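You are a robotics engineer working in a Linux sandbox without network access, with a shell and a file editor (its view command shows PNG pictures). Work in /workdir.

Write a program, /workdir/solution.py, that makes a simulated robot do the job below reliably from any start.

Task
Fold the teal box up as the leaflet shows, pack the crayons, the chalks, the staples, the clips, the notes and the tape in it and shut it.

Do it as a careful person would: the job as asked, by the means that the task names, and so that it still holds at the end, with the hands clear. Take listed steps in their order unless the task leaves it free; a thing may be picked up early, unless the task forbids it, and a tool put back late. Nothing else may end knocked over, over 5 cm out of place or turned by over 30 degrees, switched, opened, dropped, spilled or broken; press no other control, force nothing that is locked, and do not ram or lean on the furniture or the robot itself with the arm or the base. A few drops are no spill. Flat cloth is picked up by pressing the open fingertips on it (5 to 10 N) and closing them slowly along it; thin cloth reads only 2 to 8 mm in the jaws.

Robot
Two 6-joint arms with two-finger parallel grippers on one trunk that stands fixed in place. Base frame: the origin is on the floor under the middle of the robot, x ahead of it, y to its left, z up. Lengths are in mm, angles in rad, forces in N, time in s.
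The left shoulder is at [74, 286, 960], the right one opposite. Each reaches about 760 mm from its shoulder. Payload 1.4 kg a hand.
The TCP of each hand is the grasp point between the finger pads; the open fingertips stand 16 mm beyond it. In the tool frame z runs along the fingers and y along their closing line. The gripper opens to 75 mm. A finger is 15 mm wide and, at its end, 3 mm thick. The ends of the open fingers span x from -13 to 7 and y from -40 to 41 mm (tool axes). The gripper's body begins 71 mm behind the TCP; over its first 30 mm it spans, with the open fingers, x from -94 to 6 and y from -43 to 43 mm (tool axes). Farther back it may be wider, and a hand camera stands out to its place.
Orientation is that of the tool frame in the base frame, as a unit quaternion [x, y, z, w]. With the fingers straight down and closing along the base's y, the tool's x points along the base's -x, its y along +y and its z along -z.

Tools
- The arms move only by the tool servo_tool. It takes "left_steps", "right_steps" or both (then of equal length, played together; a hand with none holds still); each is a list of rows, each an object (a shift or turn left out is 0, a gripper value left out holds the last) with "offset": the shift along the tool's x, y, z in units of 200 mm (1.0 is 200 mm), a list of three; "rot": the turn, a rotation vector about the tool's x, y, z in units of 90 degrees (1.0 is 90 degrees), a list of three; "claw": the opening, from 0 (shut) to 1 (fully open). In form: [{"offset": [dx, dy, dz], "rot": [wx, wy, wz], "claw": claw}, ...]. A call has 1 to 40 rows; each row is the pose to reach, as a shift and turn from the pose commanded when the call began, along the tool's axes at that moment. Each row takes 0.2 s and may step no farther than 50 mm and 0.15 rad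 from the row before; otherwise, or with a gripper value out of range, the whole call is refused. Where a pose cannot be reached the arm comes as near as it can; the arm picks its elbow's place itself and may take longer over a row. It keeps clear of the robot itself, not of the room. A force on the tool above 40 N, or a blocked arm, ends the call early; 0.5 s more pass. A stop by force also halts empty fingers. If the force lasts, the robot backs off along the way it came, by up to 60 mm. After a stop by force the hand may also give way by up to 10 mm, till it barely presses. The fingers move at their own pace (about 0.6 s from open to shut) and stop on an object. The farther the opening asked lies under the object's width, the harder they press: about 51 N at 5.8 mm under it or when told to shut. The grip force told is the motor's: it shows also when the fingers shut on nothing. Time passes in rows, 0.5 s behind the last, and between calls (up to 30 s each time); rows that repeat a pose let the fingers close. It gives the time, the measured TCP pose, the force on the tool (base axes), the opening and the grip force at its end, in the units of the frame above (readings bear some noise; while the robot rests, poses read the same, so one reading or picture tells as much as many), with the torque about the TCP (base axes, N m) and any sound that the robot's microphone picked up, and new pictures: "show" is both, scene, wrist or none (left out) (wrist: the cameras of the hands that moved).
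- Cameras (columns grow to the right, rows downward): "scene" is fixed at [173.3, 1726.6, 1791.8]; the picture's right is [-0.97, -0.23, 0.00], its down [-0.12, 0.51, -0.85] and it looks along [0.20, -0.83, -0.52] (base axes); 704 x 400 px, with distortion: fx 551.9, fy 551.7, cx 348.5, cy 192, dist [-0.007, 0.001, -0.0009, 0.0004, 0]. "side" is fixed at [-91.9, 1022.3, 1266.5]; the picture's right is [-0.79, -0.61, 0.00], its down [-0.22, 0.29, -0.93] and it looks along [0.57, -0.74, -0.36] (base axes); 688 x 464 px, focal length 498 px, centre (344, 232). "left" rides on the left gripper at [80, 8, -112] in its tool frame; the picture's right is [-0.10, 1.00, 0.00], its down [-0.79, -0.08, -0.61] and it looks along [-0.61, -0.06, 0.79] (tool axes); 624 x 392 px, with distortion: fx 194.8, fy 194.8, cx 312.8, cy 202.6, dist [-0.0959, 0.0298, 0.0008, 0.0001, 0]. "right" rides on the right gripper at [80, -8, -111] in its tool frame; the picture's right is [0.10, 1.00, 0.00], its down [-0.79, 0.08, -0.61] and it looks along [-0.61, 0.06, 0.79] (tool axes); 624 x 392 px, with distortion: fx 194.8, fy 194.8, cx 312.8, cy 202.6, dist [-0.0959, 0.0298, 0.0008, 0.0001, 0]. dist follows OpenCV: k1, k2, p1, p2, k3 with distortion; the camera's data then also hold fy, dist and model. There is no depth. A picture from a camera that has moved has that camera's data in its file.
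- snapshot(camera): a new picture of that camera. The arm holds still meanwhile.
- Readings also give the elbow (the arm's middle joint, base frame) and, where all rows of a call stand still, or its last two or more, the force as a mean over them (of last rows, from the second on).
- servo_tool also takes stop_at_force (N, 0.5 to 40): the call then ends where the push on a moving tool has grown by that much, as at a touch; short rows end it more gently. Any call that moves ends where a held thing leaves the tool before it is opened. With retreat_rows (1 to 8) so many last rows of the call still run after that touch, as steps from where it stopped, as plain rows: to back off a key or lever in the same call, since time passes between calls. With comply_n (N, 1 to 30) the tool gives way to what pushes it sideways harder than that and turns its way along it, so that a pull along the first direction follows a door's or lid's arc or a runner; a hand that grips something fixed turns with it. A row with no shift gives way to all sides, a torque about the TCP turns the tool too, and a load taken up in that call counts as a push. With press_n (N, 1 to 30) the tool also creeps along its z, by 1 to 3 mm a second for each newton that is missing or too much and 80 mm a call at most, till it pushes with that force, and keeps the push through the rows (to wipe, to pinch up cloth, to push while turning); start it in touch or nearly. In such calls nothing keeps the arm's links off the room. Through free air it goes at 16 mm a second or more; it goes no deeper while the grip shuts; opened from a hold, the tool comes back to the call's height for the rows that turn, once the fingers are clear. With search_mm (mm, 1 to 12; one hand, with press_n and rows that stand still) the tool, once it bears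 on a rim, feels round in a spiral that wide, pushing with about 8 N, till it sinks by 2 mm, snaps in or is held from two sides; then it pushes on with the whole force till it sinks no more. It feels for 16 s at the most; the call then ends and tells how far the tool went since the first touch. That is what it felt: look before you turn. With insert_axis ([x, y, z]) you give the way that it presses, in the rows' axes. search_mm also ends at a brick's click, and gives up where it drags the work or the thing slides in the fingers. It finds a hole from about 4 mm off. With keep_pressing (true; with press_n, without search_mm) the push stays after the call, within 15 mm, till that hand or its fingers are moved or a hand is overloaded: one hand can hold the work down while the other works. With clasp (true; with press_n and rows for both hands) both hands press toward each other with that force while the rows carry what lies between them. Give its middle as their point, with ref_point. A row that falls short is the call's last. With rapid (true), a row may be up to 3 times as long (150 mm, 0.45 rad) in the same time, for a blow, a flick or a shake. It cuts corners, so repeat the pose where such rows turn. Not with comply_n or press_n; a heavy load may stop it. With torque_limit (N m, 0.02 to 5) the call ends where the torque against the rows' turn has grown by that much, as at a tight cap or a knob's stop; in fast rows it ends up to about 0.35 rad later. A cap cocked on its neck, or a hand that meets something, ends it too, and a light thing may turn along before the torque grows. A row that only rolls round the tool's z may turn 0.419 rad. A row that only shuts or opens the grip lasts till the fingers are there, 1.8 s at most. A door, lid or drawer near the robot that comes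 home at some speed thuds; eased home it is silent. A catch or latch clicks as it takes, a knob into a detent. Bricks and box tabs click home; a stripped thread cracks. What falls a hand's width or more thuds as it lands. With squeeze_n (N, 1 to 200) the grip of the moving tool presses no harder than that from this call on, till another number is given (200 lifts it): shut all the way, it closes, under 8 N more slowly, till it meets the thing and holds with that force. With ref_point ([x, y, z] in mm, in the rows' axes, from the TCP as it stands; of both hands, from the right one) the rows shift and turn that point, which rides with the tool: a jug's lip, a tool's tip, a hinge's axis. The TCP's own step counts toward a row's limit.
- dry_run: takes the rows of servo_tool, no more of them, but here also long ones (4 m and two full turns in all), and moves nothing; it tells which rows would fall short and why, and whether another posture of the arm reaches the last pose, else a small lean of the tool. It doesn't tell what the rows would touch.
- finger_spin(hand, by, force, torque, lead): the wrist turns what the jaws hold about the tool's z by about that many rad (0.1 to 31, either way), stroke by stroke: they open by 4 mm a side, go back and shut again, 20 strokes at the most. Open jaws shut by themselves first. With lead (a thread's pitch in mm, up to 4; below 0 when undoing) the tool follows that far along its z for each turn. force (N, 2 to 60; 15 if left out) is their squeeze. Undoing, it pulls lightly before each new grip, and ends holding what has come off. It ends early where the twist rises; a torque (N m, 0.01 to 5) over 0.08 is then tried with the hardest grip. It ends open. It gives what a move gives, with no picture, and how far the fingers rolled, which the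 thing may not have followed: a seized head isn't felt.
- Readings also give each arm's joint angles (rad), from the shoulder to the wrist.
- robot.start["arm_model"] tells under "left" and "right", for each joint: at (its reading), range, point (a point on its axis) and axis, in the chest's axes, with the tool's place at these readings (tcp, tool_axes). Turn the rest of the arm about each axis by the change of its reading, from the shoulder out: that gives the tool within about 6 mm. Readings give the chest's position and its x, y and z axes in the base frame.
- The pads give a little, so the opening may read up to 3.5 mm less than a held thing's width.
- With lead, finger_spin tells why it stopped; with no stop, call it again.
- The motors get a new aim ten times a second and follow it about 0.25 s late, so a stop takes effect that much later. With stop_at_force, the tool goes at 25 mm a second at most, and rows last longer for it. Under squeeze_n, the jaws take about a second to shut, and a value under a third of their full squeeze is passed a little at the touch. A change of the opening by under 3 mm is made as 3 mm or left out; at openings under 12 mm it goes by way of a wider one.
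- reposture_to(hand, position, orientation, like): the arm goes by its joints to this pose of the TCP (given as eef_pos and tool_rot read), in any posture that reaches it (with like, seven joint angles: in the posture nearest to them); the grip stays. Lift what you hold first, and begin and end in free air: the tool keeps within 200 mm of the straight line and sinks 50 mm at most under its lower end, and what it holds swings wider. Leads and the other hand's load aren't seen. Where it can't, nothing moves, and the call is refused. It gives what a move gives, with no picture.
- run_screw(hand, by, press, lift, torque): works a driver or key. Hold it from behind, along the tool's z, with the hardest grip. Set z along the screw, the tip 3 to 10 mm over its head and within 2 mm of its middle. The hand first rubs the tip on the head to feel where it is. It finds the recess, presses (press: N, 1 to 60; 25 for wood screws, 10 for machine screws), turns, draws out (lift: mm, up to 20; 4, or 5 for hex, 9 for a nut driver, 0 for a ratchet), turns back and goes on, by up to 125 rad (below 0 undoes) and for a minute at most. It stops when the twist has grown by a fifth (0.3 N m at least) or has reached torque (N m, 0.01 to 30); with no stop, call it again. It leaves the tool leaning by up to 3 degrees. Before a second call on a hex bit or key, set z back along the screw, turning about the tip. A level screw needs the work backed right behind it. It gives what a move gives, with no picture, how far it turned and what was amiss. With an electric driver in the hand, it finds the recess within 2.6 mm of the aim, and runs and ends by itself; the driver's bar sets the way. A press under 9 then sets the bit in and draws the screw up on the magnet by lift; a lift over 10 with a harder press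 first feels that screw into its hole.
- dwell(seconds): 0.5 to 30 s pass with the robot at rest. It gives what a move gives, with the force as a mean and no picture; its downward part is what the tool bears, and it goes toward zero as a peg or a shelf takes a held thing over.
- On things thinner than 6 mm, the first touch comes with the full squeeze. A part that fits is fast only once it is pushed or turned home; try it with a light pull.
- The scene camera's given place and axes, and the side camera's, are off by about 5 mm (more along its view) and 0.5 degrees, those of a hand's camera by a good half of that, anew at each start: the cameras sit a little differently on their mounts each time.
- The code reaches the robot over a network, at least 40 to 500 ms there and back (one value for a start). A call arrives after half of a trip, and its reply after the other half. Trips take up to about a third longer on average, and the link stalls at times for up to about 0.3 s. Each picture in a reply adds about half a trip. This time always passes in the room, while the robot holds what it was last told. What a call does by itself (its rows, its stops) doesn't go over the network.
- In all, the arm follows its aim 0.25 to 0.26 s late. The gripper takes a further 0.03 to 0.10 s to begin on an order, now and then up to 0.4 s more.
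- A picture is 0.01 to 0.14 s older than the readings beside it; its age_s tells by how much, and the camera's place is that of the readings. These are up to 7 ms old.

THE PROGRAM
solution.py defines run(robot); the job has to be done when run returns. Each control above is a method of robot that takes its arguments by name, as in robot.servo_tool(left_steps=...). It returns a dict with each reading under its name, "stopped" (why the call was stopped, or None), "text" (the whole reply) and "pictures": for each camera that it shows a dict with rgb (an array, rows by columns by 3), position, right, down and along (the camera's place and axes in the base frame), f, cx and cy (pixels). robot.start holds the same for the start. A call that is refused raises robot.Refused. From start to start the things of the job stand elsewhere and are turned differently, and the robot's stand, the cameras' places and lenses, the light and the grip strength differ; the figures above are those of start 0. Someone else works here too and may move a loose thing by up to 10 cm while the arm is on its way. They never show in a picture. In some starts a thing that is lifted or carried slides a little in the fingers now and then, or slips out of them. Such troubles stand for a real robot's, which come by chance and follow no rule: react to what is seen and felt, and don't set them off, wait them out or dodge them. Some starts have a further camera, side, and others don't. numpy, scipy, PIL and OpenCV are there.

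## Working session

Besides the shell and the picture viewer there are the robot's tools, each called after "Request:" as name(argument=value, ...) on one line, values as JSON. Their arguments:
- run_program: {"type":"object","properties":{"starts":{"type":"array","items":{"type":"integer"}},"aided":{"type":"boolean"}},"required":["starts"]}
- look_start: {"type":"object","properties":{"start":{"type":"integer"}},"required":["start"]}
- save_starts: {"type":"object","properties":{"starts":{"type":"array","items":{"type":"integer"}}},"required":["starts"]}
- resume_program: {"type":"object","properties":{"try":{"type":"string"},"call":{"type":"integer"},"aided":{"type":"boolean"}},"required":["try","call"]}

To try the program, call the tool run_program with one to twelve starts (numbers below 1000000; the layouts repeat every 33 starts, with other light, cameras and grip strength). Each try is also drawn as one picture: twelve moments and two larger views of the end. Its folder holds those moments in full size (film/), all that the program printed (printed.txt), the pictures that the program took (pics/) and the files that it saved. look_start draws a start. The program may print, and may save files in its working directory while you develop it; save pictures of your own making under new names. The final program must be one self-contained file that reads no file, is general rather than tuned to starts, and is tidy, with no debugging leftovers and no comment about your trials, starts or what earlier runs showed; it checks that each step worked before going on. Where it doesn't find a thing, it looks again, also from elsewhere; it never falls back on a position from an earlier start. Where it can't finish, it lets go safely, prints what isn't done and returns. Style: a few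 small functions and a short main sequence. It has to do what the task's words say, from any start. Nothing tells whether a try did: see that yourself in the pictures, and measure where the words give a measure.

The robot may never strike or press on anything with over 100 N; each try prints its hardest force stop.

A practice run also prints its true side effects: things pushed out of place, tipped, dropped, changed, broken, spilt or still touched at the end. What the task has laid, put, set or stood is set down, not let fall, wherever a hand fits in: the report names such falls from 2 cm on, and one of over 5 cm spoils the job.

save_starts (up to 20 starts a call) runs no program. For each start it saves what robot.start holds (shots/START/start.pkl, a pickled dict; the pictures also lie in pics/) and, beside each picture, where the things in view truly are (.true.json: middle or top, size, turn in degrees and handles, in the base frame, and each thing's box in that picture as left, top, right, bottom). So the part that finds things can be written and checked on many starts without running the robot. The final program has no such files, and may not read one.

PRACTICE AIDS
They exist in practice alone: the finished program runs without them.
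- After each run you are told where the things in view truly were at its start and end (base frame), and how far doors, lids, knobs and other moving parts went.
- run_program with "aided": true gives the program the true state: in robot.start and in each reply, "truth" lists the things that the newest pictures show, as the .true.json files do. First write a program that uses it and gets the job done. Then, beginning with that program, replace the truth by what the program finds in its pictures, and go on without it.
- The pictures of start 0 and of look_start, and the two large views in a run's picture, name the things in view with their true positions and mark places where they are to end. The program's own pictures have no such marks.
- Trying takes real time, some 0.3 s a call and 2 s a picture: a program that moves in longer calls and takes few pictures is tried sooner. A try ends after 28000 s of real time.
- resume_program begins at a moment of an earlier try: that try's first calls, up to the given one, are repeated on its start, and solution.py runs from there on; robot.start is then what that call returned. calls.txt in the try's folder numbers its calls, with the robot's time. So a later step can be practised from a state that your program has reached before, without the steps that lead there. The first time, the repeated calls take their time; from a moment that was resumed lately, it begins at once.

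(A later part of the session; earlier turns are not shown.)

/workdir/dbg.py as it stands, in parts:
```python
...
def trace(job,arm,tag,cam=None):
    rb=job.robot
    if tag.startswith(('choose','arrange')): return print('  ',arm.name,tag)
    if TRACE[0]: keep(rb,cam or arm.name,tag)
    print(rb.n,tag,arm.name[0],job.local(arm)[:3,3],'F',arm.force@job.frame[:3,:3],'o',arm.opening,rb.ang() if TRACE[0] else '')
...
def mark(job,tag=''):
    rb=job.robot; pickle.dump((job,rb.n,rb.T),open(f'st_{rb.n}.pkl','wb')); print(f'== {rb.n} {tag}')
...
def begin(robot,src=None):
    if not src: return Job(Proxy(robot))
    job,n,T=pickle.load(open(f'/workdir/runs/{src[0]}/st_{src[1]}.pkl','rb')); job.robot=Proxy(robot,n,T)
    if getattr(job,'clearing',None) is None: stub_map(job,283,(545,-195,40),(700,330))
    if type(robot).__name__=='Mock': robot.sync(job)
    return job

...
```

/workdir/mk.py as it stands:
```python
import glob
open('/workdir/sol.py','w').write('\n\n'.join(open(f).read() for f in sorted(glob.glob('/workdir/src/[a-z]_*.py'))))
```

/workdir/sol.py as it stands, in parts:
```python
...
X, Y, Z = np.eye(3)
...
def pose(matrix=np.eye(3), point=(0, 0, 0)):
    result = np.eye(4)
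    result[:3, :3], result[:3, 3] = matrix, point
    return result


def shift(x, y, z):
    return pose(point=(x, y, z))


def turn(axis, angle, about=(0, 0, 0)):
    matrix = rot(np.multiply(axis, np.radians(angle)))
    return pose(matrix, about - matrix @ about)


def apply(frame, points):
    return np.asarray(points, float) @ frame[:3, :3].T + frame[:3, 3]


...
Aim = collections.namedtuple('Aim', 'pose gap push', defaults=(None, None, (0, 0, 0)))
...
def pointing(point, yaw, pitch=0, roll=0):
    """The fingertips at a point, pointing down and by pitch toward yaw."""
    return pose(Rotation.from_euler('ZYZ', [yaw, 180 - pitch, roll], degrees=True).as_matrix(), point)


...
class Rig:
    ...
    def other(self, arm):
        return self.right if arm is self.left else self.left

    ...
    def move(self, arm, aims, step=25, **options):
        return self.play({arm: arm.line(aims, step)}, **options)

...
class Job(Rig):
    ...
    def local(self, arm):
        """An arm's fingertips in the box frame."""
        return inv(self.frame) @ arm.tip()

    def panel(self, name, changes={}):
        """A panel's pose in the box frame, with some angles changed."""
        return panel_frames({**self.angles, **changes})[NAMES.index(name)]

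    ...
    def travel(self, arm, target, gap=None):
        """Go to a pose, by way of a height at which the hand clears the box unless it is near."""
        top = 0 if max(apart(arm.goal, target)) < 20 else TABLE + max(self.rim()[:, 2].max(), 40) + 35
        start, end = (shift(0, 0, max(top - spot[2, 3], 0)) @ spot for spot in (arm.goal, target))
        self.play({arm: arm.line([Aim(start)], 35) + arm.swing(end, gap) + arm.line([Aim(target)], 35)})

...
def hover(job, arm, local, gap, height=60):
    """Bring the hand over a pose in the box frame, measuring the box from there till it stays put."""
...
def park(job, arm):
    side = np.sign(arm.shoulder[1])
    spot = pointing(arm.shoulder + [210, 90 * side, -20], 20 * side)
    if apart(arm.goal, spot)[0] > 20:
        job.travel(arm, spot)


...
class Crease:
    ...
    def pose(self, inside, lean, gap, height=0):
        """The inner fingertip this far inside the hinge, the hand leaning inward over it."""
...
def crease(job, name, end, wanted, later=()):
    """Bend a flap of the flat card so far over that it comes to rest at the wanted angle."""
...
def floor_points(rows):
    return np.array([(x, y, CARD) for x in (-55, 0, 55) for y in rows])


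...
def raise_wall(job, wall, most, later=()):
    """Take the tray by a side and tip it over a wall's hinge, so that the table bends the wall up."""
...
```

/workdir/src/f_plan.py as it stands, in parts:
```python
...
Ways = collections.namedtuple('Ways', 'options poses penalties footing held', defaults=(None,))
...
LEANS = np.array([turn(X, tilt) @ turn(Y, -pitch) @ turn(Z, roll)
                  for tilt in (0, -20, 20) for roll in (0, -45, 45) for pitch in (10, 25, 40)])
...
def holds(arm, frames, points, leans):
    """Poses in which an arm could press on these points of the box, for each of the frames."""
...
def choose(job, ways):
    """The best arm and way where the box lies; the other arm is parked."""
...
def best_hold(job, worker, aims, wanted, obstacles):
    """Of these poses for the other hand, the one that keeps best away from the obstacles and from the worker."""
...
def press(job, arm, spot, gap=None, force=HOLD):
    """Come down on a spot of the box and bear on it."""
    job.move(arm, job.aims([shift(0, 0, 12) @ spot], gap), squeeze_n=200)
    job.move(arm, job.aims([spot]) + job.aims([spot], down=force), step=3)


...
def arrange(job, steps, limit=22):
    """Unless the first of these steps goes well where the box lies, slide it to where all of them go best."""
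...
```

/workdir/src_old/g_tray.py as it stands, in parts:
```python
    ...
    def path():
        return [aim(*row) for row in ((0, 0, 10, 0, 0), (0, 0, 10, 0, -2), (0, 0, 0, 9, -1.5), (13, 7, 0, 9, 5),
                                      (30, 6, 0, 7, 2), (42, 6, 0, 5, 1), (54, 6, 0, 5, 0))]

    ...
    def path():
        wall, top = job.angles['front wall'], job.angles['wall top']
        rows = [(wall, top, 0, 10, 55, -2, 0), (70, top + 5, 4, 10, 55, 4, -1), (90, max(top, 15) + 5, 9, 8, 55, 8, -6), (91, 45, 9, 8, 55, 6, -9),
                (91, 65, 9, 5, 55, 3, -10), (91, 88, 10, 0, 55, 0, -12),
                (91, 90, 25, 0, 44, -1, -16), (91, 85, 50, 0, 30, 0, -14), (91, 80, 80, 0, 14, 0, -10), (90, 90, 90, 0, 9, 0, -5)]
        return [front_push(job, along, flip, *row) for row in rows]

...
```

```bash
cd /workdir; cat src/f_plan.py src/g_fold.py src/h_tray.py
```

```text
# ---------------------------------------------------------------- choosing how to work, and where

# Ways to do a step: for each, its data, the hand's poses in the box frame and a penalty.  The footing must lie on
# the table.  Where the step takes two hands, the other one presses the box down at one of the held points.
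Ways = collections.namedtuple('Ways', 'options poses penalties footing held', defaults=(None,))

HOLD = 14
LEANS = np.array([turn(X, tilt) @ turn(Y, -pitch) @ turn(Z, roll)
                  for tilt in (0, -20, 20) for roll in (0, -45, 45) for pitch in (10, 25, 40)])


def clearance(poses, gap, points):
    """How far the hand stays from these points, and its body from the table, in each pose in the box frame."""
    parts = hand_parts(gap)
    room = spots_at(poses, np.vstack([parts[0][4:], parts[1][4:], *parts[2:]]))[..., 2].min(-1)
    local = (points - poses[..., None, :3, 3]) @ poses[..., :3, :3]
    for part in parts:
        faces = np.unique(ConvexHull(part).equations.round(3), axis=0)
        room = np.minimum(room, (local @ faces[:, :3].T + faces[:, 3]).max(-1).min(-1))
    return room


def strain(room):
    return 40 * np.maximum(0.3 - room, 0) + 1e3 * np.maximum(0.08 - room, 0)


def arms_apart(first, second):
    """The room between two arms, for each set of balls of the first with each of the second."""
    count = first.shape[-2]
    a, b = (np.float32(balls).reshape(*balls.shape[:-3], -1, 3) for balls in (first, second))
    squares = (a * a).sum(-1)[..., None] + (b * b).sum(-1)[..., None, :] - 2 * a @ np.swapaxes(b, -1, -2)
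    between = np.sqrt(abs(squares)).reshape(*first.shape[:-1], -1, count) - np.float32(RADII[:count])
    return (between.min(-1) - RADII[:count, None]).min(-2)


def holds(arm, frames, points, leans):
    """Poses in which an arm could press on these points of the box, for each of the frames."""
    spots = spots_at(frames, points)
    out = unit((spots - arm.shoulder) * [1, 1, 0])
    poses = np.tile(np.eye(4), (*spots.shape[:2], 1, 1))
    poses[..., :3, :] = np.stack([-out, np.cross(Z, out), 0 * out - Z, spots], -1)
    return (poses[:, :, None] @ leans).reshape(len(frames), -1, 4, 4)


def costs(job, ways, frames):
    """The cost of each way for each arm, with the box in each of these frames."""
    poses = frames[:, None, None] @ ways.poses
    overhang = np.maximum(job.edge - spots_at(frames, ways.footing)[..., 0].min(1), 0)
    table = np.stack([strain(arm.room(poses).min(2)) + ways.penalties + 5 * overhang[:, None] for arm in job.arms], 1)
    for index, holder in enumerate(job.arms[::-1] if ways.held is not None else []):
        hopeful = table[:, index].min(1) <= max(table[:, index].min(), 150)
        spots = holds(holder, frames[hopeful], ways.held, LEANS[:3])
        mine, theirs = holder.balls(spots)[..., :7, :], job.arms[index].balls(poses[hopeful])[..., :7, :]
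        between = np.minimum(arms_apart(mine, theirs[:, :, 0]), arms_apart(mine, theirs[:, :, -1]))
        own = strain(holder.room(spots)) + 30 * (1 + spots[..., 2, 2])
        table[hopeful, index] += (own[..., None] + np.maximum(45 - between, 0)).min(1)
        table[~hopeful, index] += 300
    return table


def choose(job, ways):
    """The best arm and way where the box lies; the other arm is parked."""
    table = costs(job, ways, job.frame[None])[0]
    arm, way = np.unravel_index(table.argmin(), table.shape)
    park(job, job.arms[1 - arm])
    trace(job, job.arms[arm], f'choose {table.min():.0f}')
    return job.arms[arm], ways.options[way]


def best_hold(job, worker, aims, wanted, obstacles):
    """Of these poses for the other hand, the one that keeps best away from the obstacles and from the worker."""
    arm = job.other(worker)
    wanted = wanted[np.argsort(-arm.room(wanted))[:max((arm.room(wanted) > 0).sum(), 10)]]
    both = np.array([arm.strained(Aim(spot, 0, -HOLD * Z)) for spot in wanted])
    theirs = worker.balls(np.array([worker.strained(aim) for aim in aims]))
    hands = np.min([arms_apart(arm.balls(poses), theirs[:, kind]).min(1)
                    for poses, kind in ((both[:, 0], 0), (both[:, 1], 1), (shift(0, 0, 70) @ both[:, 0], 0))], 0)
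    walls = clearance(inv(job.frame) @ both[:, 0], 0, obstacles)
    room = np.minimum(arm.solve(both)[1].min(1), 0.2)
    best = (np.minimum(hands, 45) + 4 * np.minimum(walls, 12) + 60 * room - 20 * both[:, 0, 2, 2]).argmax()
    spot = inv(job.frame) @ both[best, 0]
    trace(job, arm, f'choose hold {spot[:3, 3]} {spot[:3, 2].round(2)} hands {hands[best]:.0f} walls {walls[best]:.0f} room {room[best]:.2f}')
    return spot


def press(job, arm, spot, gap=None, force=HOLD):
    """Come down on a spot of the box and bear on it."""
    job.move(arm, job.aims([shift(0, 0, 12) @ spot], gap), squeeze_n=200)
    job.move(arm, job.aims([spot]) + job.aims([spot], down=force), step=3)


def hold_floor(job, worker, aims, points):
    """Press the floor down at one of the points with the other hand."""
    arm = job.other(worker)
    spot = best_hold(job, worker, [Aim(worker.goal), *aims], holds(arm, job.frame[None], points, LEANS)[0], job.raised())
    job.travel(arm, job.frame @ shift(0, 0, 70) @ spot, 0)
    press(job, arm, spot)


def lift_off(job, arm):
    job.move(arm, [Aim(), Aim(shift(0, 0, 8) @ arm.goal), Aim(shift(0, 0, 100) @ arm.goal)])
    park(job, arm)


def pinch(point, direction, flip):
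    """The jaws across the flat card, their tips at this point of it and pointing this way along it."""
    along = np.r_[cos_sin(direction), 0]
    return pose(np.array([np.cross(flip * Z, along), flip * Z, along]).T, [*point, CARD / 2])


def side_grips(job, rows, depth):
    """Grips from above on the sides that stand up, and their penalties."""
    sides = {name: sign for name, sign in (('left side', -1), ('right side', 1)) if job.angles[name] > 55}
    grips = np.array([job.panel(name) @ pinch((sign * (152 - depth), y), 90 + sign * 90 + pitch, flip)
                      for name, sign in sides.items() for y in rows for pitch in range(-30, 31, 10) for flip in (1, -1)])
    return grips, 3 * np.maximum(8 - clearance(grips, 24, job.raised(sides)), 0)


def grasp(job, arm, grip, gap, force):
    """Close the jaws on a standing panel."""
    hover(job, arm, grip @ shift(0, 0, -45), gap, 25)
    job.move(arm, job.aims([grip @ shift(0, 0, -45), grip]), step=12)
    job.move(arm, job.aims([grip] * 4, 0), squeeze_n=force)
    if arm.opening < 0.8:
        raise Stopped


def release(job, arm, gap):
    back = arm.goal @ shift(0, 0, -45)
    job.move(arm, [Aim()] * 2 + [Aim(None, gap)] * 3 + [Aim(back), Aim(shift(0, 0, 45) @ back)], squeeze_n=200)


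def crowding(job, frames):
    """By how much the box comes too near to other things, or to the robot, in each of these frames."""
    rim = spots_at(frames, job.rim()[::6])
    room = map_coordinates(job.clearing, np.moveaxis(rim[..., :2] - MAP_CORNER, -1, 0) / MAP_CELL, order=1)
    return np.maximum(12 - np.minimum(room, rim[..., 0] - 100).min(-1), 0)


def plan_carry(job, place):
    """An arm, a grip and a clear route by which the box slides to a place, if there are any."""
    start, parts = place_of(job.frame), np.linspace(0, 1, 13)
    change = np.r_[place[:2] - start[:2], wrap(place[2] - start[2])]
    grips, penalties = side_grips(job, (-30, 0, 30), 28)
    for bow in ((0, 0), (-50, 0), (0, 50), (-50, 50), (-100, 0), (0, -50)):
        route = np.array([on_table(*start + change * part + np.r_[bow, 0] * np.sin(np.pi * part)) for part in parts])
        rooms = np.array([arm.room(route[:, None] @ grips).min(0) for arm in job.arms])
        arm, grip = np.unravel_index((strain(rooms) + penalties + 30 * grips[:, 2, 2]).argmin(), rooms.shape)
        if rooms[arm, grip] > 0.02 and crowding(job, route).max() <= crowding(job, job.frame) + 1:
            return job.arms[arm], grips[grip], route


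def carry(job, arm, grip, route):
    """Take the box by a side and slide it along a route."""
    park(job, job.other(arm))
    grasp(job, arm, grip, 30, 30)
    job.move(arm, [Aim(shift(0, 0, 4) @ frame @ grip) for frame in route] + [Aim(route[-1] @ grip)], step=15)
    job.frame = route[-1]
    release(job, arm, 30)
    look(job, arm)


def arrange(job, steps, limit=22):
    """Unless the first of these steps goes well where the box lies, slide it to where all of them go best."""
    here = costs(job, steps[0], job.frame[None]).min()
    if here <= limit or max(job.angles['left side'], job.angles['right side']) < 55:
        return
    places = np.array(list(itertools.product(job.edge + np.arange(50, 320, 25), range(-60, 500, 35), range(-180, 180, 15))))
    frames = np.array([on_table(*place) for place in places])
    clear = (crowding(job, frames) == 0) & (spots_at(frames, [job.rim().mean(0)])[:, 0, 0] > job.edge + 70)
    places, frames = places[clear], frames[clear]
    each = np.array([np.concatenate([costs(job, ways, frames[index:index + 200]).min((1, 2))
                                     for index in range(0, len(frames), 200)]) for ways in steps])
    change = places - place_of(job.frame)
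    total = each[0] + np.minimum(each, 2 * limit).sum(0) + norm(change[:, :2], axis=1) / 40 + abs(wrap(change[:, 2])) / 15
    for index in np.argsort(total)[:150]:
        plan = each[0, index] < here - 5 and plan_carry(job, places[index])
        if plan:
            trace(job, plan[0], f'arrange {here:.0f} -> {places[index]} {each[:, index].round()}')
            return carry(job, *plan)


def work_on(job, name, span, wanted, step, tries=6):
    """Repeat a step till a panel rests at the wanted angle or beyond, looking after each time."""
    for _ in range(tries):
        try:
            step()
        except Stopped:
            recover(job)
        arm = min(job.arms, key=lambda arm: norm(job.local(arm)[:3, 3]))
        look(job, arm, {name: span})
        mark(job)
        if job.angles[name] >= wanted:
            return
    raise Failed(f'the {name} would not fold')
# ---------------------------------------------------------------- creasing a flap with one hand

LEAN, NIP = 50, 9


class Crease:
    """A way for the jaws to stand across a hinge: one finger on the flat card, the other beyond the flap's edge."""

    def __init__(self, name, along, flip, pitch):
        _, self.outward, distance, outline = PANELS[name]
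        self.length = max(np.dot(outline, self.outward[:2])) - distance
        self.force = 2.1 * np.ptp(np.dot(outline, np.cross(Z, self.outward)[:2])) / self.length
        self.hinge = self.outward * distance + abs(np.cross(Z, self.outward)) * along
        self.name, self.flip, self.pitch = name, flip, pitch

    def pose(self, inside, lean, gap, height=0):
        """The inner fingertip this far inside the hinge, the hand leaning inward over it."""
        cos, sin = cos_sin(lean)
        span, across = self.outward * cos + Z * sin, self.flip * np.cross(self.outward, Z)
        along = self.outward * sin - Z * cos
        axes = np.array([across, np.cross(along, across), along]).T @ turn(Y, -self.pitch)[:3, :3]
        corner = axes[:, 0] * (5 if self.pitch > 0 else -7 if self.pitch < 0 else 0)
        return pose(axes, self.hinge - self.outward * inside + Z * (CARD + height) + span * gap / 2 - corner)

    def stance(self, inside, angle, depth):
        """The lean and the gap at which the outer finger holds the flap at this angle, its edge that far up the pad."""
        cos, sin = cos_sin(angle)
        edge = np.array([inside + self.length * cos, self.length * sin - CARD / 2])
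        face = edge - 9 * np.array([cos, sin]) + CARD / 2 * np.array([sin, -cos])
        lean = heading(edge) - np.degrees(np.arcsin(min(depth / norm(edge), 1)))
        lean = np.clip(min(max(lean, angle - 90), heading(face)), -3, LEAN)
        crossing = (inside * sin + CARD) / np.sin(np.radians(angle - lean)) if angle > 90 + lean else 0
        return lean, max(edge @ cos_sin(lean), crossing)


def crease_ways(job, name):
    middle = 200 if 'wing' in name else 0
    options = [Crease(name, middle + along, flip, pitch)
               for along in (-16, 16) for flip in (1, -1) for pitch in range(-15, 36, 5)]
    poses = np.array([[way.pose(20, lean, 50) for lean in (-3, LEAN)] for way in options])
    free = clearance(poses, 50, job.raised([name, *(other for other in NAMES if PANELS[other][0] == name)])).min(1)
    footing = [way.hinge + way.outward * reach for way in (options[0], options[-1]) for reach in (15, -60)]
    return Ways(options, poses, [abs(way.pitch) for way in options] + 10 * np.maximum(10 - free, 0), footing)


def stand(job, arm, way, inside, lean, gap, press):
    """Set the inner finger down on the card and press."""
    hover(job, arm, way.pose(inside, lean, gap), gap, 45)
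    job.move(arm, job.aims([way.pose(inside, lean, gap, 10)]))
    job.move(arm, job.aims([way.pose(inside, lean, gap)]) + job.aims([way.pose(inside, lean, gap)], down=press), step=4)


def let_go(job, arm, way, inside, held, free):
    """Let the flap spring back, going from one lean and gap to another about the inner finger, and lift the hand off."""
    stances = np.linspace(held, free, 6)[1:]
    job.move(arm, [Aim(job.frame @ way.pose(inside, lean, gap), gap, -6 * Z) for lean, gap in stances])
    job.move(arm, job.aims([way.pose(inside, *free, height) for height in (0, 6, 70)]))


def pry(job, arm, way, press=26):
    """Break a flat flap's crease: nip its cut edge against the finger on the card and rock the hand inward."""
    gap = way.length + NIP + 5.5
    stand(job, arm, way, NIP, -4, gap, press)
    job.move(arm, job.aims([way.pose(NIP, -4, gap - 5)] * 6, 0, press), squeeze_n=22)
    job.move(arm, job.aims([way.pose(NIP, lean, gap - 6) for lean in np.linspace(4, 32, 5)], 0, press))
    job.move(arm, job.aims([way.pose(NIP, LEAN, gap - 7)], 0, press), squeeze_n=2 * way.force)
    trace(job, arm, 'pry')
    let_go(job, arm, way, NIP, (LEAN, gap - 7), (10, JAWS))


def flatten(job, arm, way, lean, gap, force):
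    """With the outer finger on the flap that leans far over, press it down onto the card and let it up again."""
    def aim(angle, lean, force):
        cos, sin = cos_sin(angle)
        tip = (way.length - 7) * np.array([cos, sin]) + CARD / 2 * np.array([sin, -cos - 1]) - gap * np.array(cos_sin(lean))
        return Aim(job.frame @ way.pose(-tip[0], lean, gap, tip[1]), gap, -force * (Z + 0.25 * job.frame[:3, :3] @ way.outward))

    job.move(arm, [aim(132, lean, 22), aim(146, 10, 24), aim(166, 10, force)] + [aim(166, 10, force)] * 5, step=8)
    job.robot.dwell(seconds=12)
    trace(job, arm, 'flat')
    back = [aim(150, 10, 6), aim(125, 5, 2), aim(100, 0, 0), aim(85, 0, 0)]
    job.move(arm, back + [Aim(shift(0, 0, 60) @ back[-1].pose)], step=10)


def fold_over(job, arm, way, end, force=28):
    """Stand one finger on the card and carry the raised flap over with the other, like a pair of compasses."""
    start, press = job.angles[way.name], 24
    depth = 12 if start > 55 else min(way.length * cos_sin(start)[1], 30)
    inside = max(spot for spot in range(10, int(way.length) + 7) if way.stance(spot, start, depth)[1] < JAWS - 7)
    lean, gap = way.stance(inside, start, depth)
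    most = min(end, 132, LEAN + np.degrees(np.arccos(max((4 - inside * cos_sin(LEAN)[0]) / way.length, -1))))
    stand(job, arm, way, inside, lean, JAWS, press)
    stances = [(lean, gap)] * 4 + [way.stance(inside, angle, depth) for angle in np.r_[start:most:6, [most] * 3]]
    job.move(arm, [Aim(job.frame @ way.pose(inside, lean, gap), max(gap - 4, 0), -press * Z)
                   for lean, gap in stances], squeeze_n=2.5 * way.force)
    trace(job, arm, f'fold {inside} {most:.0f} {stances[-1][0]:.0f} {stances[-1][1]:.0f}')
    if end > 140 and start > 55:
        flatten(job, arm, way, stances[-1][0], arm.opening + 3, force)
    else:
        let_go(job, arm, way, inside, stances[-1], (max(lean, 3), JAWS))


def crease(job, name, end, wanted, later=()):
    """Bend a flap of the flat card so far over that it comes to rest at the wanted angle."""
    def step():
        arrange(job, [crease_ways(job, flap) for flap in (name, *later)])
        arm, way = choose(job, crease_ways(job, name))
        if job.angles[name] < 8:
            pry(job, arm, way)
        else:
            fold_over(job, arm, way, end)

    work_on(job, name, (0, 108), wanted, step, 7)
# ---------------------------------------------------------------- ears and walls

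FINGERTIPS = np.array([(x, y, z) for xs, half, z in (((-7, 5), 3, 0), ((-23, 5), 7.5, -23)) for x in xs for y in (-half, half)])


def floor_points(rows):
    return np.array([(x, y, CARD) for x in (-55, 0, 55) for y in rows])


def behind_ear(job, name, hand, angle):
    """The pose in which the shut fingertips, turned like this hand, touch the back of an ear at this angle."""
    side, outward = PANELS[name][:2]
    ear = job.panel(name, {name: angle, side: 90})
    corners = FINGERTIPS @ hand[:3, :3].T
    middle = corners.mean(0) * [1, 1, 0]
    depth = ((corners - middle) @ ear[:3, 2]).max()
    return shift(*apply(ear, 128 * PANELS[side][1] + 103 * outward - depth * Z) - middle) @ hand


def ear_ways(job, name):
    hands = [pointing((0, 0, 0), yaw, pitch) for yaw in range(0, 360, 30) for pitch in (0, 15, 30)]
    poses = np.array([[behind_ear(job, name, hand, angle) for angle in (-70, 40, 140)] for hand in hands])
    rows = -PANELS[name][1][1] * np.array([-10, 35])
    return Ways(hands, poses, 60 * (1 + poses[:, 0, 2, 2]), floor_points([-40, 40]), floor_points(rows))


def fold_ear(job, name, later=()):
    """Sweep an ear in with the shut fingertips, while the other hand holds the floor."""
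    def sweep(hand):
        start = job.angles[name]
        return [Aim(job.frame @ behind_ear(job, name, hand, angle), 0,
                    job.frame[:3, :3] @ job.panel(name, {name: angle})[:3, 2] * np.clip((angle - start) / 10, 0, 2.5))
                for angle in np.linspace(start - 26, 140, 16)]

    def step():
        ways = ear_ways(job, name)
        arrange(job, [ways, *later])
        arm, hand = choose(job, ways)
        hover(job, arm, inv(job.frame) @ sweep(hand)[0].pose, 0, 70)
        aims = sweep(hand)
        hold_floor(job, arm, aims, ways.held)
        job.move(arm, aims + aims[-1:] * 2, step=15)
        trace(job, arm, 'ear')
        back = [Aim(job.frame @ behind_ear(job, name, hand, angle)) for angle in range(130, 49, -20)]
        job.move(arm, back + [Aim(shift(0, 0, 70) @ back[-1].pose)])
        lift_off(job, job.other(arm))

    work_on(job, name, (-60, 104), 68, step, 4)


def tipped(wall, angle):
    """The tray's pose when tipped over a wall's hinge."""
    outward = PANELS[wall][1]
    return turn(np.cross(Z, outward), angle, 74 * outward)


def tip_ways(job, wall, most):
    outward = PANELS[wall][1]
    grips, penalties = side_grips(job, outward[1] * np.array([10, 25, 40]), 36)
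    poses = np.array([tipped(wall, angle) for angle in np.linspace(0, most, 4)]) @ grips[:, None]
    beyond = job.raised()[(job.raised() @ outward > 120) | (job.raised()[:, 2] < 0)]
    penalties += 2 * np.maximum(18 - clearance(poses[:, -1], 0, beyond), 0) + 3 - grips[:, :3, 3] @ outward / 12
    return Ways(grips, poses, penalties, [(x, outward[1] * y, 0) for x in (-70, 70) for y in (0, 145)])


def raise_wall(job, wall, most, later=()):
    """Take the tray by a side and tip it over a wall's hinge, so that the table bends the wall up."""
    def step():
        arrange(job, [tip_ways(job, wall, most), *later])
        arm, grip = choose(job, tip_ways(job, wall, most))
        grasp(job, arm, grip, 26, 200)
        route = [tipped(wall, angle) @ grip for angle in np.linspace(0, most, 13)]
        job.move(arm, job.aims(route + route[-1:] * 3, 0, 9))
        trace(job, arm, 'tip')
        job.move(arm, job.aims(route[::-2], 0, 2) + job.aims([grip]))
        release(job, arm, 34)

    work_on(job, wall, (0, 60), 22, step, 3)
```

```bash
cd /workdir; cat src/j_lid.py src/z_dev.py; echo ------; cat src_old/g_tray.py
```

```text
# ---------------------------------------------------------------- the lid

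HANDOVER = 42


def on_lid(job, hand, wall, lid):
    """The pose in which the shut fingertips, turned like this hand, touch the lid's outer face at these angles."""
    frame = job.panel('lid', {'back wall': wall, 'lid': lid})
    along, normal = frame[:3, 1], frame[:3, 2]
    slope = max(np.arctan2(-hand[:3, 2] @ normal, -hand[:3, 2] @ along) + 0.2, 0)
    return shift(*apply(frame, [0, 259 - 35 * np.cos(slope), -3 - 35 * np.sin(slope)])) @ hand


def lid_ways(job):
    hands = [turn(Y, tilt) @ pointing((0, 0, 0), -90, lean, roll) for tilt in (-20, 0, 20) for lean in (20, 32) for roll in (-90, 90)]
    poses = np.array([[on_lid(job, hand, *angles) for angles in ((25, 0), (90, 90), (90, HANDOVER))] for hand in hands])
    return Ways(hands, poses, 60 * abs(poses[:, 0, 0, 2]) ** 2, floor_points([-60, 50]), floor_points([-72]) + 44 * Z)


def shut_lid(job):
    def aims(rows):
        normals = [job.panel('lid', {'back wall': wall, 'lid': lid})[:3, 2] for wall, lid, *_ in rows]
        return [Aim(job.frame @ on_lid(job, hand, wall, lid), 0, job.frame[:3, :3] @ (force * normal + [0, back, -down]))
                for normal, (wall, lid, force, back, down) in zip(normals, rows)]

    ways, start = lid_ways(job), job.angles['back wall']
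    arrange(job, [ways])
    arm, hand = choose(job, ways)
    rising = [(start - 6, 0, 0, 0, 0), (start + 10, 1, 0.7, 0, 0), (60, 4, 2, 0, 0), (75, 6, 2.7, 0, 0), (88, 8, 3.3, 0, 0.5),
              (90, 15, 5, 0, 1), (90, 28, 4, 0, 1.5), (90, HANDOVER, 3.3, 0, 1.5)]
    holder, first = job.other(arm), on_lid(job, hand, start - 6, 0) @ shift(0, 0, -60)
    stops = np.array([shift(*point) @ turn(Y, tilt) @ pointing((0, 0, 0), 90, lean, roll) for point in ways.held
                      for tilt in (-25, -12, 0, 12, 25) for lean in (20, 30) for roll in (-90, 90)])
    swept = np.vstack([job.raised(NAMES[:4], {'back wall': 90, 'lid': lid}) for lid in (30, 40, 50)])
    stop = best_hold(job, arm, aims(rising), job.frame @ stops, swept[swept[:, 2] > 90])
    park(job, arm)
    hover(job, holder, stop, 7)
    press(job, holder, stop)
    job.move(holder, [Aim(None, None, 5 * job.frame[:3, 1] - HOLD * Z)])
    trace(job, holder, 'stop')
    job.travel(arm, job.frame @ first, 0)
    job.move(arm, aims(rising), step=12)
    job.move(holder, job.aims([stop, stop @ shift(0, 0, -10), shift(0, -35, 10) @ stop]), step=15)
    job.move(arm, aims([(90, 55, 3.5, 0, 1), (90, 66, 4, 0, 0), (90, 75, 4.5, 0, 0)]), step=6)
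    trace(job, holder, 'shut')
    job.stop, job.hand = stop, hand
    mark(job)
    for y, force in ((-10, 0), (2, 1), (8, 3)):
        job.move(holder, [Aim(job.frame @ shift(0, y, 9) @ stop, 0, force * job.frame[:3, 1])], step=4)
        trace(job, holder, 'push')
    job.move(arm, aims([(90, 81, 6, 0, 0)]), step=6)
    trace(job, holder, 'in')
    job.move(holder, job.aims([shift(0, -10, 10) @ stop, shift(0, -50, 0) @ stop @ shift(0, 0, -60)]), step=8)
    trace(job, holder, 'out')
    mark(job)
    for part in ([(90, 86, 5, 0, 0)], [(90, 90, 5, 0, 0)], [(90, 91, 14, 0, 0)]):
        job.move(arm, aims(part), step=6)
        trace(job, holder, 'shut')
    job.robot.dwell(seconds=10)
    mark(job)
    for part in ([(90, 90, 2, 0, 0)], [(90, 80, 0, 0, 0)], [(90, 55, 0, 0, 0)]):
        job.move(arm, aims(part), step=6)
        trace(job, holder, 'up')
def trace(*args):
    pass


def mark(*args):
    pass
------
# ---------------------------------------------------------------- two-handed folds

BALLS = np.array([(0, 0, -8, 9), (-12, 0, -35, 22), (-30, 0, -70, 42), (-10, 0, -115, 52), (-60, 0, -115, 52),
                  (80, 0, -130, 38), (-44, 0, -185, 48), (-44, 0, -250, 52)], float)


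def balls_at(poses):
    """The middles of the balls that stand for a hand, in each of the poses."""
    return np.swapaxes(poses[..., :3, :3] @ BALLS[:, :3].T + poses[..., :3, 3:], -1, -2)


def hold(job, arm, other, aims, rows, force=14, columns=(-60, -30, 0, 30, 60)):
    """Press the box's floor down with shut fingers, well away from the other hand in its aims."""
    wanted = [job.frame @ job.from_shoulder(arm, np.array([x, y, CARD]), 0) @ turn(X, tilt) @ turn(Y, -pitch) @ turn(Z, roll)
              for x in columns for y in rows for tilt in (-20, 0, 20) for pitch in (10, 25, 40)
              for roll in (-45, 0, 45)]
    both = np.array([arm.strained(Aim(spot, 0, -force * Z)) for spot in wanted if arm.solve(spot)[1] > -0.6])
    theirs = balls_at(np.array([other.strained(aim) for aim in aims]))
    between = norm(balls_at(both)[:, None, :, :, None] - theirs[:, :, None], axis=-1)
    hands = (between - BALLS[:, 3, None] - BALLS[:, 3]).min((1, 2, 3, 4))
    poses = both[:, 0]
    walls = clearance(poses, 0, job.raised())
    room = arm.solve(both)[1].min(1)
    score = np.minimum(hands, 30) + 4 * np.minimum(walls - 10, 0) + 60 * np.minimum(room, 0.2) + 20 * -poses[:, 2, 2]
    best = score.argmax()
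    spot = poses[best]
    print('  hold', (inv(job.frame) @ spot)[:3, 3], spot[:3, 2].round(2), hands[best].round(), walls[best].round(), room[best].round(2))
    job.travel(arm, shift(0, 0, 90) @ spot, 0)
    job.move(arm, [Aim(shift(0, 0, 10) @ spot)])
    job.move(arm, [Aim(spot), Aim(spot, None, -force * Z)], step=4, squeeze_n=200)


def lift_off(job, arm):
    job.move(arm, [Aim(), Aim(shift(0, 0, 8) @ arm.goal), Aim(shift(0, 0, 100) @ arm.goal)])


def ear_sweep(job, arm, name, end):
    """The aims by which shut fingertips behind an ear sweep it round to this angle."""
    side, outward = PANELS[name][:2]
    across, start, sweeps = PANELS[side][1], job.angles[name], []
    down = unit(0.4 * Z - across)
    for fin in (outward, -outward):
        behind = pose(np.array([fin, np.cross(down, fin), down]).T, across * 120 + outward * 115 - Z * 3)
        aims, strain = [], 0
        for angle in np.linspace(start - 22, end, 15):
            frame = job.frame @ panel_frames({**job.angles, name: angle})[NAMES.index(name)]
            spot = arm.tip(arm.nearest(frame @ behind))
            aims.append(Aim(spot, 0, frame[:3, 2] * np.clip((angle - start) / 10, 0, 1.5)))
            strain += apart(spot, frame @ behind)[1]
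        sweeps.append((strain, aims))
    return min(sweeps, key=lambda sweep: sweep[0])[1]


def fold_ear(job, arm, holder, end, most, wanted):
    """Fold the ear at one end in with the hand on its side, while the other hand holds the floor."""
    name = f'{arm.name} {end} ear'
    for _ in range(4):
        park(job, holder)
        hover(job, arm, inv(job.frame) @ ear_sweep(job, arm, name, most)[0].pose, 0, 70)
        sweep = ear_sweep(job, arm, name, most)
        hold(job, holder, arm, sweep, (10, 30, 50) if end == 'front' else (-30, -10, 10))
        job.move(arm, sweep, step=15)
        trace(job, arm, 'ear')
        back = [Aim(aim.pose) for aim in sweep[:5:-1]]
        job.move(arm, back + [Aim(shift(0, 0, 70) @ back[-1].pose)])
        lift_off(job, holder)
        park(job, holder)
        look(job, arm, [{name: angle} for angle in range(0, 91, 22)])
        mark(job)
        if job.angles[name] >= wanted:
            return
    raise Failed(f'the {name} would not fold')


PITCH = [20]


def front_push(job, along, flip, wall, top, fold, lean, gap, inward, upward):
    """The aim with the inner fingertip behind the front flap's end, at these angles of its three creases."""
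    angles = {**dict.fromkeys(NAMES, 0), 'front wall': wall, 'wall top': top, 'inner wall': fold}
    edge = apply(panel_frames(angles)[NAMES.index('inner wall')], [along, -169, 0])
    cos, sin = cos_sin(max(wall + top + fold, 100 - lean))
    tip = edge + 11 * np.array([0, cos, -sin]) - Y * 3 * (wall + top + fold < 190)
    tip[2] = max(tip[2], 0)
    hand = pointing(tip, 90, lean, 90 * flip) @ turn(Y, -PITCH[0] * flip) @ shift(0, -flip * gap / 2, 0)
    return Aim(job.frame @ hand, gap, job.frame[:3, :3] @ [0, inward, upward])


def raise_wall(job, arm, holder, along, flip):
    """Catch the front flap's edge on a finger's pad and lift the front wall."""
    def aim(wall, give, back, inward, upward):
        edge = apply(panel(job, 'inner wall', **{'front wall': wall, 'wall top': give, 'inner wall': give}), [along, -172, 0])
        tip = np.maximum(edge - [0, back, 8], [-np.inf, -np.inf, 0])
        hand = pointing(tip, 90, 14, 90 * flip) @ turn(Y, 12) @ shift(5, flip * 15, 0)
        return Aim(job.frame @ hand, 30, job.frame[:3, :3] @ [0, inward, upward])

    def path():
        return [aim(*row) for row in ((0, 0, 10, 0, 0), (0, 0, 10, 0, -2), (0, 0, 0, 9, -1.5), (13, 7, 0, 9, 5),
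                                      (30, 6, 0, 7, 2), (42, 6, 0, 5, 1), (54, 6, 0, 5, 0))]

    park(job, holder)
    hover(job, arm, inv(job.frame) @ path()[0].pose, 30, 70)
    aims = path()
    hold(job, holder, arm, aims, (-20, 0), 22, (20, 40))
    job.move(arm, [Aim(shift(0, 0, 8) @ aims[0].pose)])
    job.move(arm, aims[:2], step=1.5)
    for part, tag in ((aims[2:3], 'touch'), (aims[3:4], 'lift'), (aims[4:6], 'half'), (aims[6:], 'up')):
        brace = Aim(None, None, -22 * Z - 0.3 * job.frame[:3, 1] * (part[-1].push @ job.frame[:3, 1]))
        assert job.play({arm: arm.line(part, 3 if tag == 'touch' else 6), holder: holder.line([brace], 6)}, squeeze_n=200)
        trace(job, arm, tag)
    back = [aim(wall, 0, back, 0, 0) for wall, back in ((54, 0), (38, 0), (22, 15))]
    job.play({arm: arm.line(back + [Aim(shift(0, 0, 50) @ back[-1].pose)], 12), holder: holder.line([Aim(None, None, -12 * Z)], 6)})
    lift_off(job, holder)
    park(job, holder)


def lock_wall(job, arm, holder, along, flip):
    """Roll the front flap over the ears with one finger and squeeze its tabs home against the other."""
    def path():
        wall, top = job.angles['front wall'], job.angles['wall top']
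        rows = [(wall, top, 0, 10, 55, -2, 0), (70, top + 5, 4, 10, 55, 4, -1), (90, max(top, 15) + 5, 9, 8, 55, 8, -6), (91, 45, 9, 8, 55, 6, -9),
                (91, 65, 9, 5, 55, 3, -10), (91, 88, 10, 0, 55, 0, -12),
                (91, 90, 25, 0, 44, -1, -16), (91, 85, 50, 0, 30, 0, -14), (91, 80, 80, 0, 14, 0, -10), (90, 90, 90, 0, 9, 0, -5)]
        return [front_push(job, along, flip, *row) for row in rows]

    park(job, holder)
    hover(job, arm, inv(job.frame) @ path()[0].pose, 55, 40)
    aims = path()
    hold(job, holder, arm, aims, (30, 55))
    for part, tag in ((aims[:3], 'up'), (aims[3:4], 'bend'), (aims[4:5], 'top'), (aims[5:6], 'level'), (aims[6:7], 'break'), (aims[7:8], 'down'),
                      (aims[8:] + [aims[-1]._replace(gap=0)] * 4, 'shut')):
        assert job.move(arm, part, step=5, squeeze_n=200)
        trace(job, arm, tag)
    job.move(arm, [Aim(None, 40), Aim(None, 40), Aim(shift(0, 0, 90) @ arm.goal)])
    lift_off(job, holder)
    park(job, holder)
```

```bash
cd /workdir
python3 - <<'E'
import re
p='src/f_plan.py'; s=open(p).read()
s=s.replace("spots = holds(holder, frames[hopeful], ways.held, LEANS[:3])","spots = frames[hopeful, None] @ ways.held if ways.held.ndim == 3 else holds(holder, frames[hopeful], ways.held, LEANS[:3])")
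open(p,'w').write(s)
E
cat > src/j_lid.py <<'E'
# ---------------------------------------------------------------- the lid

HANDOVER, AJAR = 42, 70


def on_lid(job, hand, wall, lid, gap=0):
    """The pose in which the leading finger of a hand turned like this touches the lid's outer face at these angles."""
    frame = job.panel('lid', {'back wall': wall, 'lid': lid})
    along, normal = frame[:3, 1], frame[:3, 2]
    slope = max(np.arctan2(-hand[:3, 2] @ normal, -hand[:3, 2] @ along) + 0.2, 0)
    tip = apply(frame, [0, 259 - 52 * np.cos(slope), -52 * np.sin(slope)])
    return shift(*tip + hand[:3, 1] * np.sign(hand[1, 1]) * (gap / 2 + 3)) @ hand


def at_upper_tip(point, hand):
    """The pose with the upper fingertip at a point, and the gap that leaves the lower one 15 mm behind it."""
    up = hand[:3, 1] * np.sign(hand[2, 1])
    gap = 15 / up[1] - 1.5
    return shift(*point - up * (gap / 2 + 1.5)) @ hand, gap


def lid_ways(job):
    hands = [turn(Y, tilt) @ pointing((0, 0, 0), -90, 90 - AJAR, roll) for tilt in (-15, 0, 15) for roll in (-90, 90)]
    poses = np.array([[on_lid(job, hand, 25, 0), on_lid(job, turn(X, 24) @ hand, 90, 90, 70), on_lid(job, hand, 90, AJAR, 70)] for hand in hands])
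    pushers = [at_upper_tip(np.array([0, -62, 50]), pointing((0, 0, 0), 90 + yaw, lean, roll))[0]
               for yaw in (-25, 0, 25) for lean in (60, 68) for roll in (-90, 90)]
    return Ways(hands, poses, 60 * abs(poses[:, 0, 0, 2]) ** 2, floor_points([-60, 50]), np.array(pushers))


def lid_aims(job, hand, rows):
    return [Aim(job.frame @ on_lid(job, turn(X, max(lid - AJAR, 0) + lean) @ hand, wall, lid, gap), gap,
                job.frame[:3, :3] @ (force * job.panel('lid', {'back wall': wall, 'lid': lid})[:3, 2] - down * Z))
            for wall, lid, gap, lean, force, down in rows]


def tuck_aims(job, hand, rows):
    aims = []
    for lid, tuck, force, up in rows:
        frame = job.panel('tuck', {'back wall': 90, 'lid': lid, 'tuck': tuck})
        spot, gap = at_upper_tip(apply(frame, [0, 286, 0]), hand)
        aims.append(Aim(job.frame @ spot, gap, job.frame[:3, :3] @ (force * frame[:3, 2] + up * Z)))
    return aims


def lower_lid(job):
    ways, start = lid_ways(job), job.angles['back wall']
    arrange(job, [ways])
    arm, hand = choose(job, ways)
    rising = [(start - 6, 0, 0, 0, 0, 0), (start + 10, 1, 0, 0, 0.7, 0), (60, 4, 0, 0, 2, 0), (75, 6, 0, 0, 2.9, 0), (88, 8, 0, 0, 3.6, 0.5),
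              (90, 15, 0, 0, 5.8, 1), (90, 28, 0, 0, 4.7, 1.5), (90, HANDOVER, 0, 0, 3.9, 1.5)]
    pusher = job.other(arm)
    stop = best_hold(job, arm, lid_aims(job, hand, rising + [(90, AJAR, 70, 0, 18, 0)]), job.frame @ ways.held, -Z[None] * 1e3)
    jaws = pose(stop[:3, :3])
    gap = at_upper_tip(Z, jaws)[1]
    park(job, arm)
    hover(job, pusher, shift(0, -10, 0) @ stop, gap)
    press(job, pusher, shift(0, -3, 0) @ stop, force=10)
    trace(job, pusher, 'stop')
    job.travel(arm, lid_aims(job, hand, rising)[0].pose @ shift(0, 0, -60), 0)
    job.move(arm, lid_aims(job, hand, rising), step=12)
    trace(job, pusher, 'half')
    job.move(pusher, job.aims([shift(0, -3, 0) @ stop, shift(0, -6, 10) @ stop, shift(0, -55, 35) @ stop]), step=15)
    job.move(arm, lid_aims(job, hand, [(90, 52, 30, 0, 4.2, 1), (90, 60, 70, 0, 4.6, 0.5), (90, AJAR, 70, 0, 6, 0), (90, AJAR, 70, 0, 16, 2)]), step=6)
    trace(job, pusher, 'iron')
    job.lid = arm.name, hand, jaws
E
python3 mk.py
cat > solution.py <<'E'
import sys; sys.path.insert(0,'/workdir')
from dbg import *
def run(robot):
    job=begin(robot,('065_start15',543)); rb=job.robot
    crease(job,'tuck',88,38)
    raise_wall(job,'back wall',80,[lid_ways(job)])
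    arrange(job,[lid_ways(job)]); mark(job,'ready')
    lower_lid(job); mark(job,'iron')
    print(job.local(getattr(job,job.lid[0])))
E
cat mock.py | head -60; python3 mock.py 15 2>&1 | tail -20
```

```text
"""kinematic stand-in for smoke tests"""
from dbg import *
import dv,copy
class Mock:
    class Refused(Exception): pass
    def __init__(s,n,state=None):
        s.start=pickle.load(open(f'/workdir/shots/{n}/start.pkl','rb')); s.A={h:Arm(s.start,h) for h in ('left','right')}
        b=dv.truth(n)['teal box']; s.B=on_table(*b['centre'][:2],b['yaw']); s.ang={k:0 for k in NAMES}; s.start['truth']=list(dv.truth(n).values()); s.rows=0; s.rays=None
    def reply(s,pics={}):
        r={'text':'','stopped':None,'pictures':pics}
        for h,a in s.A.items():
            r.update({h+'_joint angles':np.insert(a.read,2,0),h+'_opening':a.opening,h+'_wrist_force':[0,0,0],h+'_torque':[0,0,0],h+'_gripper_force':0,h+'_eef_pos':a.command[:3,3],h+'_tool_rot':Rotation.from_matrix(a.command[:3,:3]).as_quat()})
        return r
    def servo_tool(s,left_steps=None,right_steps=None,**k):
        for h,R in (('left',left_steps),('right',right_steps)):
            if not R: continue
            a=s.A[h]; assert len(R)<=40; P=a.command; s.rows+=len(R)
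            for r in R:
                T=a.command@pose(rot(np.array(r['rot'])*np.pi/2),np.array(r['offset'])*200); d,g=apart(P,T); assert d<=50 and g<=8.59,(d,g); assert 0<=r['claw']<=1; P=T; q=a.solve((P@shift(0,0,16))[None])[0][0]; a.read=np.clip(a.read,q-STICTION,q+STICTION)
            a.command=P; a.opening=max(R[-1]['claw']*75,2.5)
        return s.reply()
    def sync(s,job):
        s.job=job; s.B=job.frame; s.ang=dict(job.angles); s.A={a.name:copy.deepcopy(a) for a in job.arms}
    def reposture_to(s,**k): return s.reply()
    def dwell(s,seconds): return s.reply()
    def snapshot(s,camera):
        p=dict(s.start['pictures'][camera])
        if camera in s.A:
            a=s.A[camera]; T=a.tip()@a.mount; p.update(position=T[:3,3],right=T[:3,0],down=T[:3,1],along=T[:3,2])
        v=View(p); H,W=v.teal.shape; px=np.mgrid[:H:2,:W:2].reshape(2,-1).T[:,::-1]
        d,t=cast(inv(v.pose)@s.B@panel_frames(s.ang),v.rays(px)); im=np.where(t[:,None],[25,85,85],np.where(d[:,None]<1e8,[60,45,30],110)).reshape(H//2,W//2,3)
        p['rgb']=cv2.resize(im.astype(np.uint8),(W,H),interpolation=cv2.INTER_NEAREST); return {'text':'','stopped':None,'pictures':{camera:p}}
def oracle(job,arm,view,spans={},tilt=1):
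    for k,sp in spans.items():
        a=job.angles[k]; job.angles[k]=78 if 'ear' in k else 45 if k in('back wall','lid') else 32 if k=='front wall' else 22 if a<8 else 72 if a<55 else 92
        if 'side' in k and job.angles[k]>80:
            for e in ('front','back'): job.angles[k.split()[0]+f' {e} ear']=-44
    return True
def fast():
    import dbg
    sol.measure=dbg.measure=oracle; TRACE[0]=0; sol.Rig.picture=lambda s,a:None; sol.mark=dbg.mark=lambda *a:None
if __name__=='__main__':
    fast()
    import solution,os; os.makedirs('/tmp/m',exist_ok=True); os.chdir('/tmp/m'); m=Mock(int(sys.argv[1])); solution.run(m); print('rows',m.rows)
   left choose 0
548 fold 33 88 30 47 l [-40.84 173.86 -49.15] F [0. 0. 0.] o 43.42343800308409 
   left arrange 215 -> [408 220 -15] [28. 19.]
   left choose 28
561 tip l [-96.54  93.69  19.48] F [0. 0. 0.] o 2.5 
   left choose 19
   right choose hold [  3.68 -69.84  35.08] [-0.37  0.78 -0.5 ] hands 80 walls 33 room 0.20
568 stop r [ 16.43 -98.45 -19.76] F [0. 0. 0.] o 31.614196557186652 
570 half r [ 16.43 -98.45 -19.76] F [0. 0. 0.] o 31.614196557186652 
572 iron r [  16.24 -128.96   73.25] F [0. 0. 0.] o 31.614196557186652 
[[ -0.99   0.08   0.12 -20.07]
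 [  0.03   0.92  -0.38   5.1 ]
 [ -0.14  -0.37  -0.92  28.67]
 [  0.     0.     0.     1.  ]]
rows 303
```

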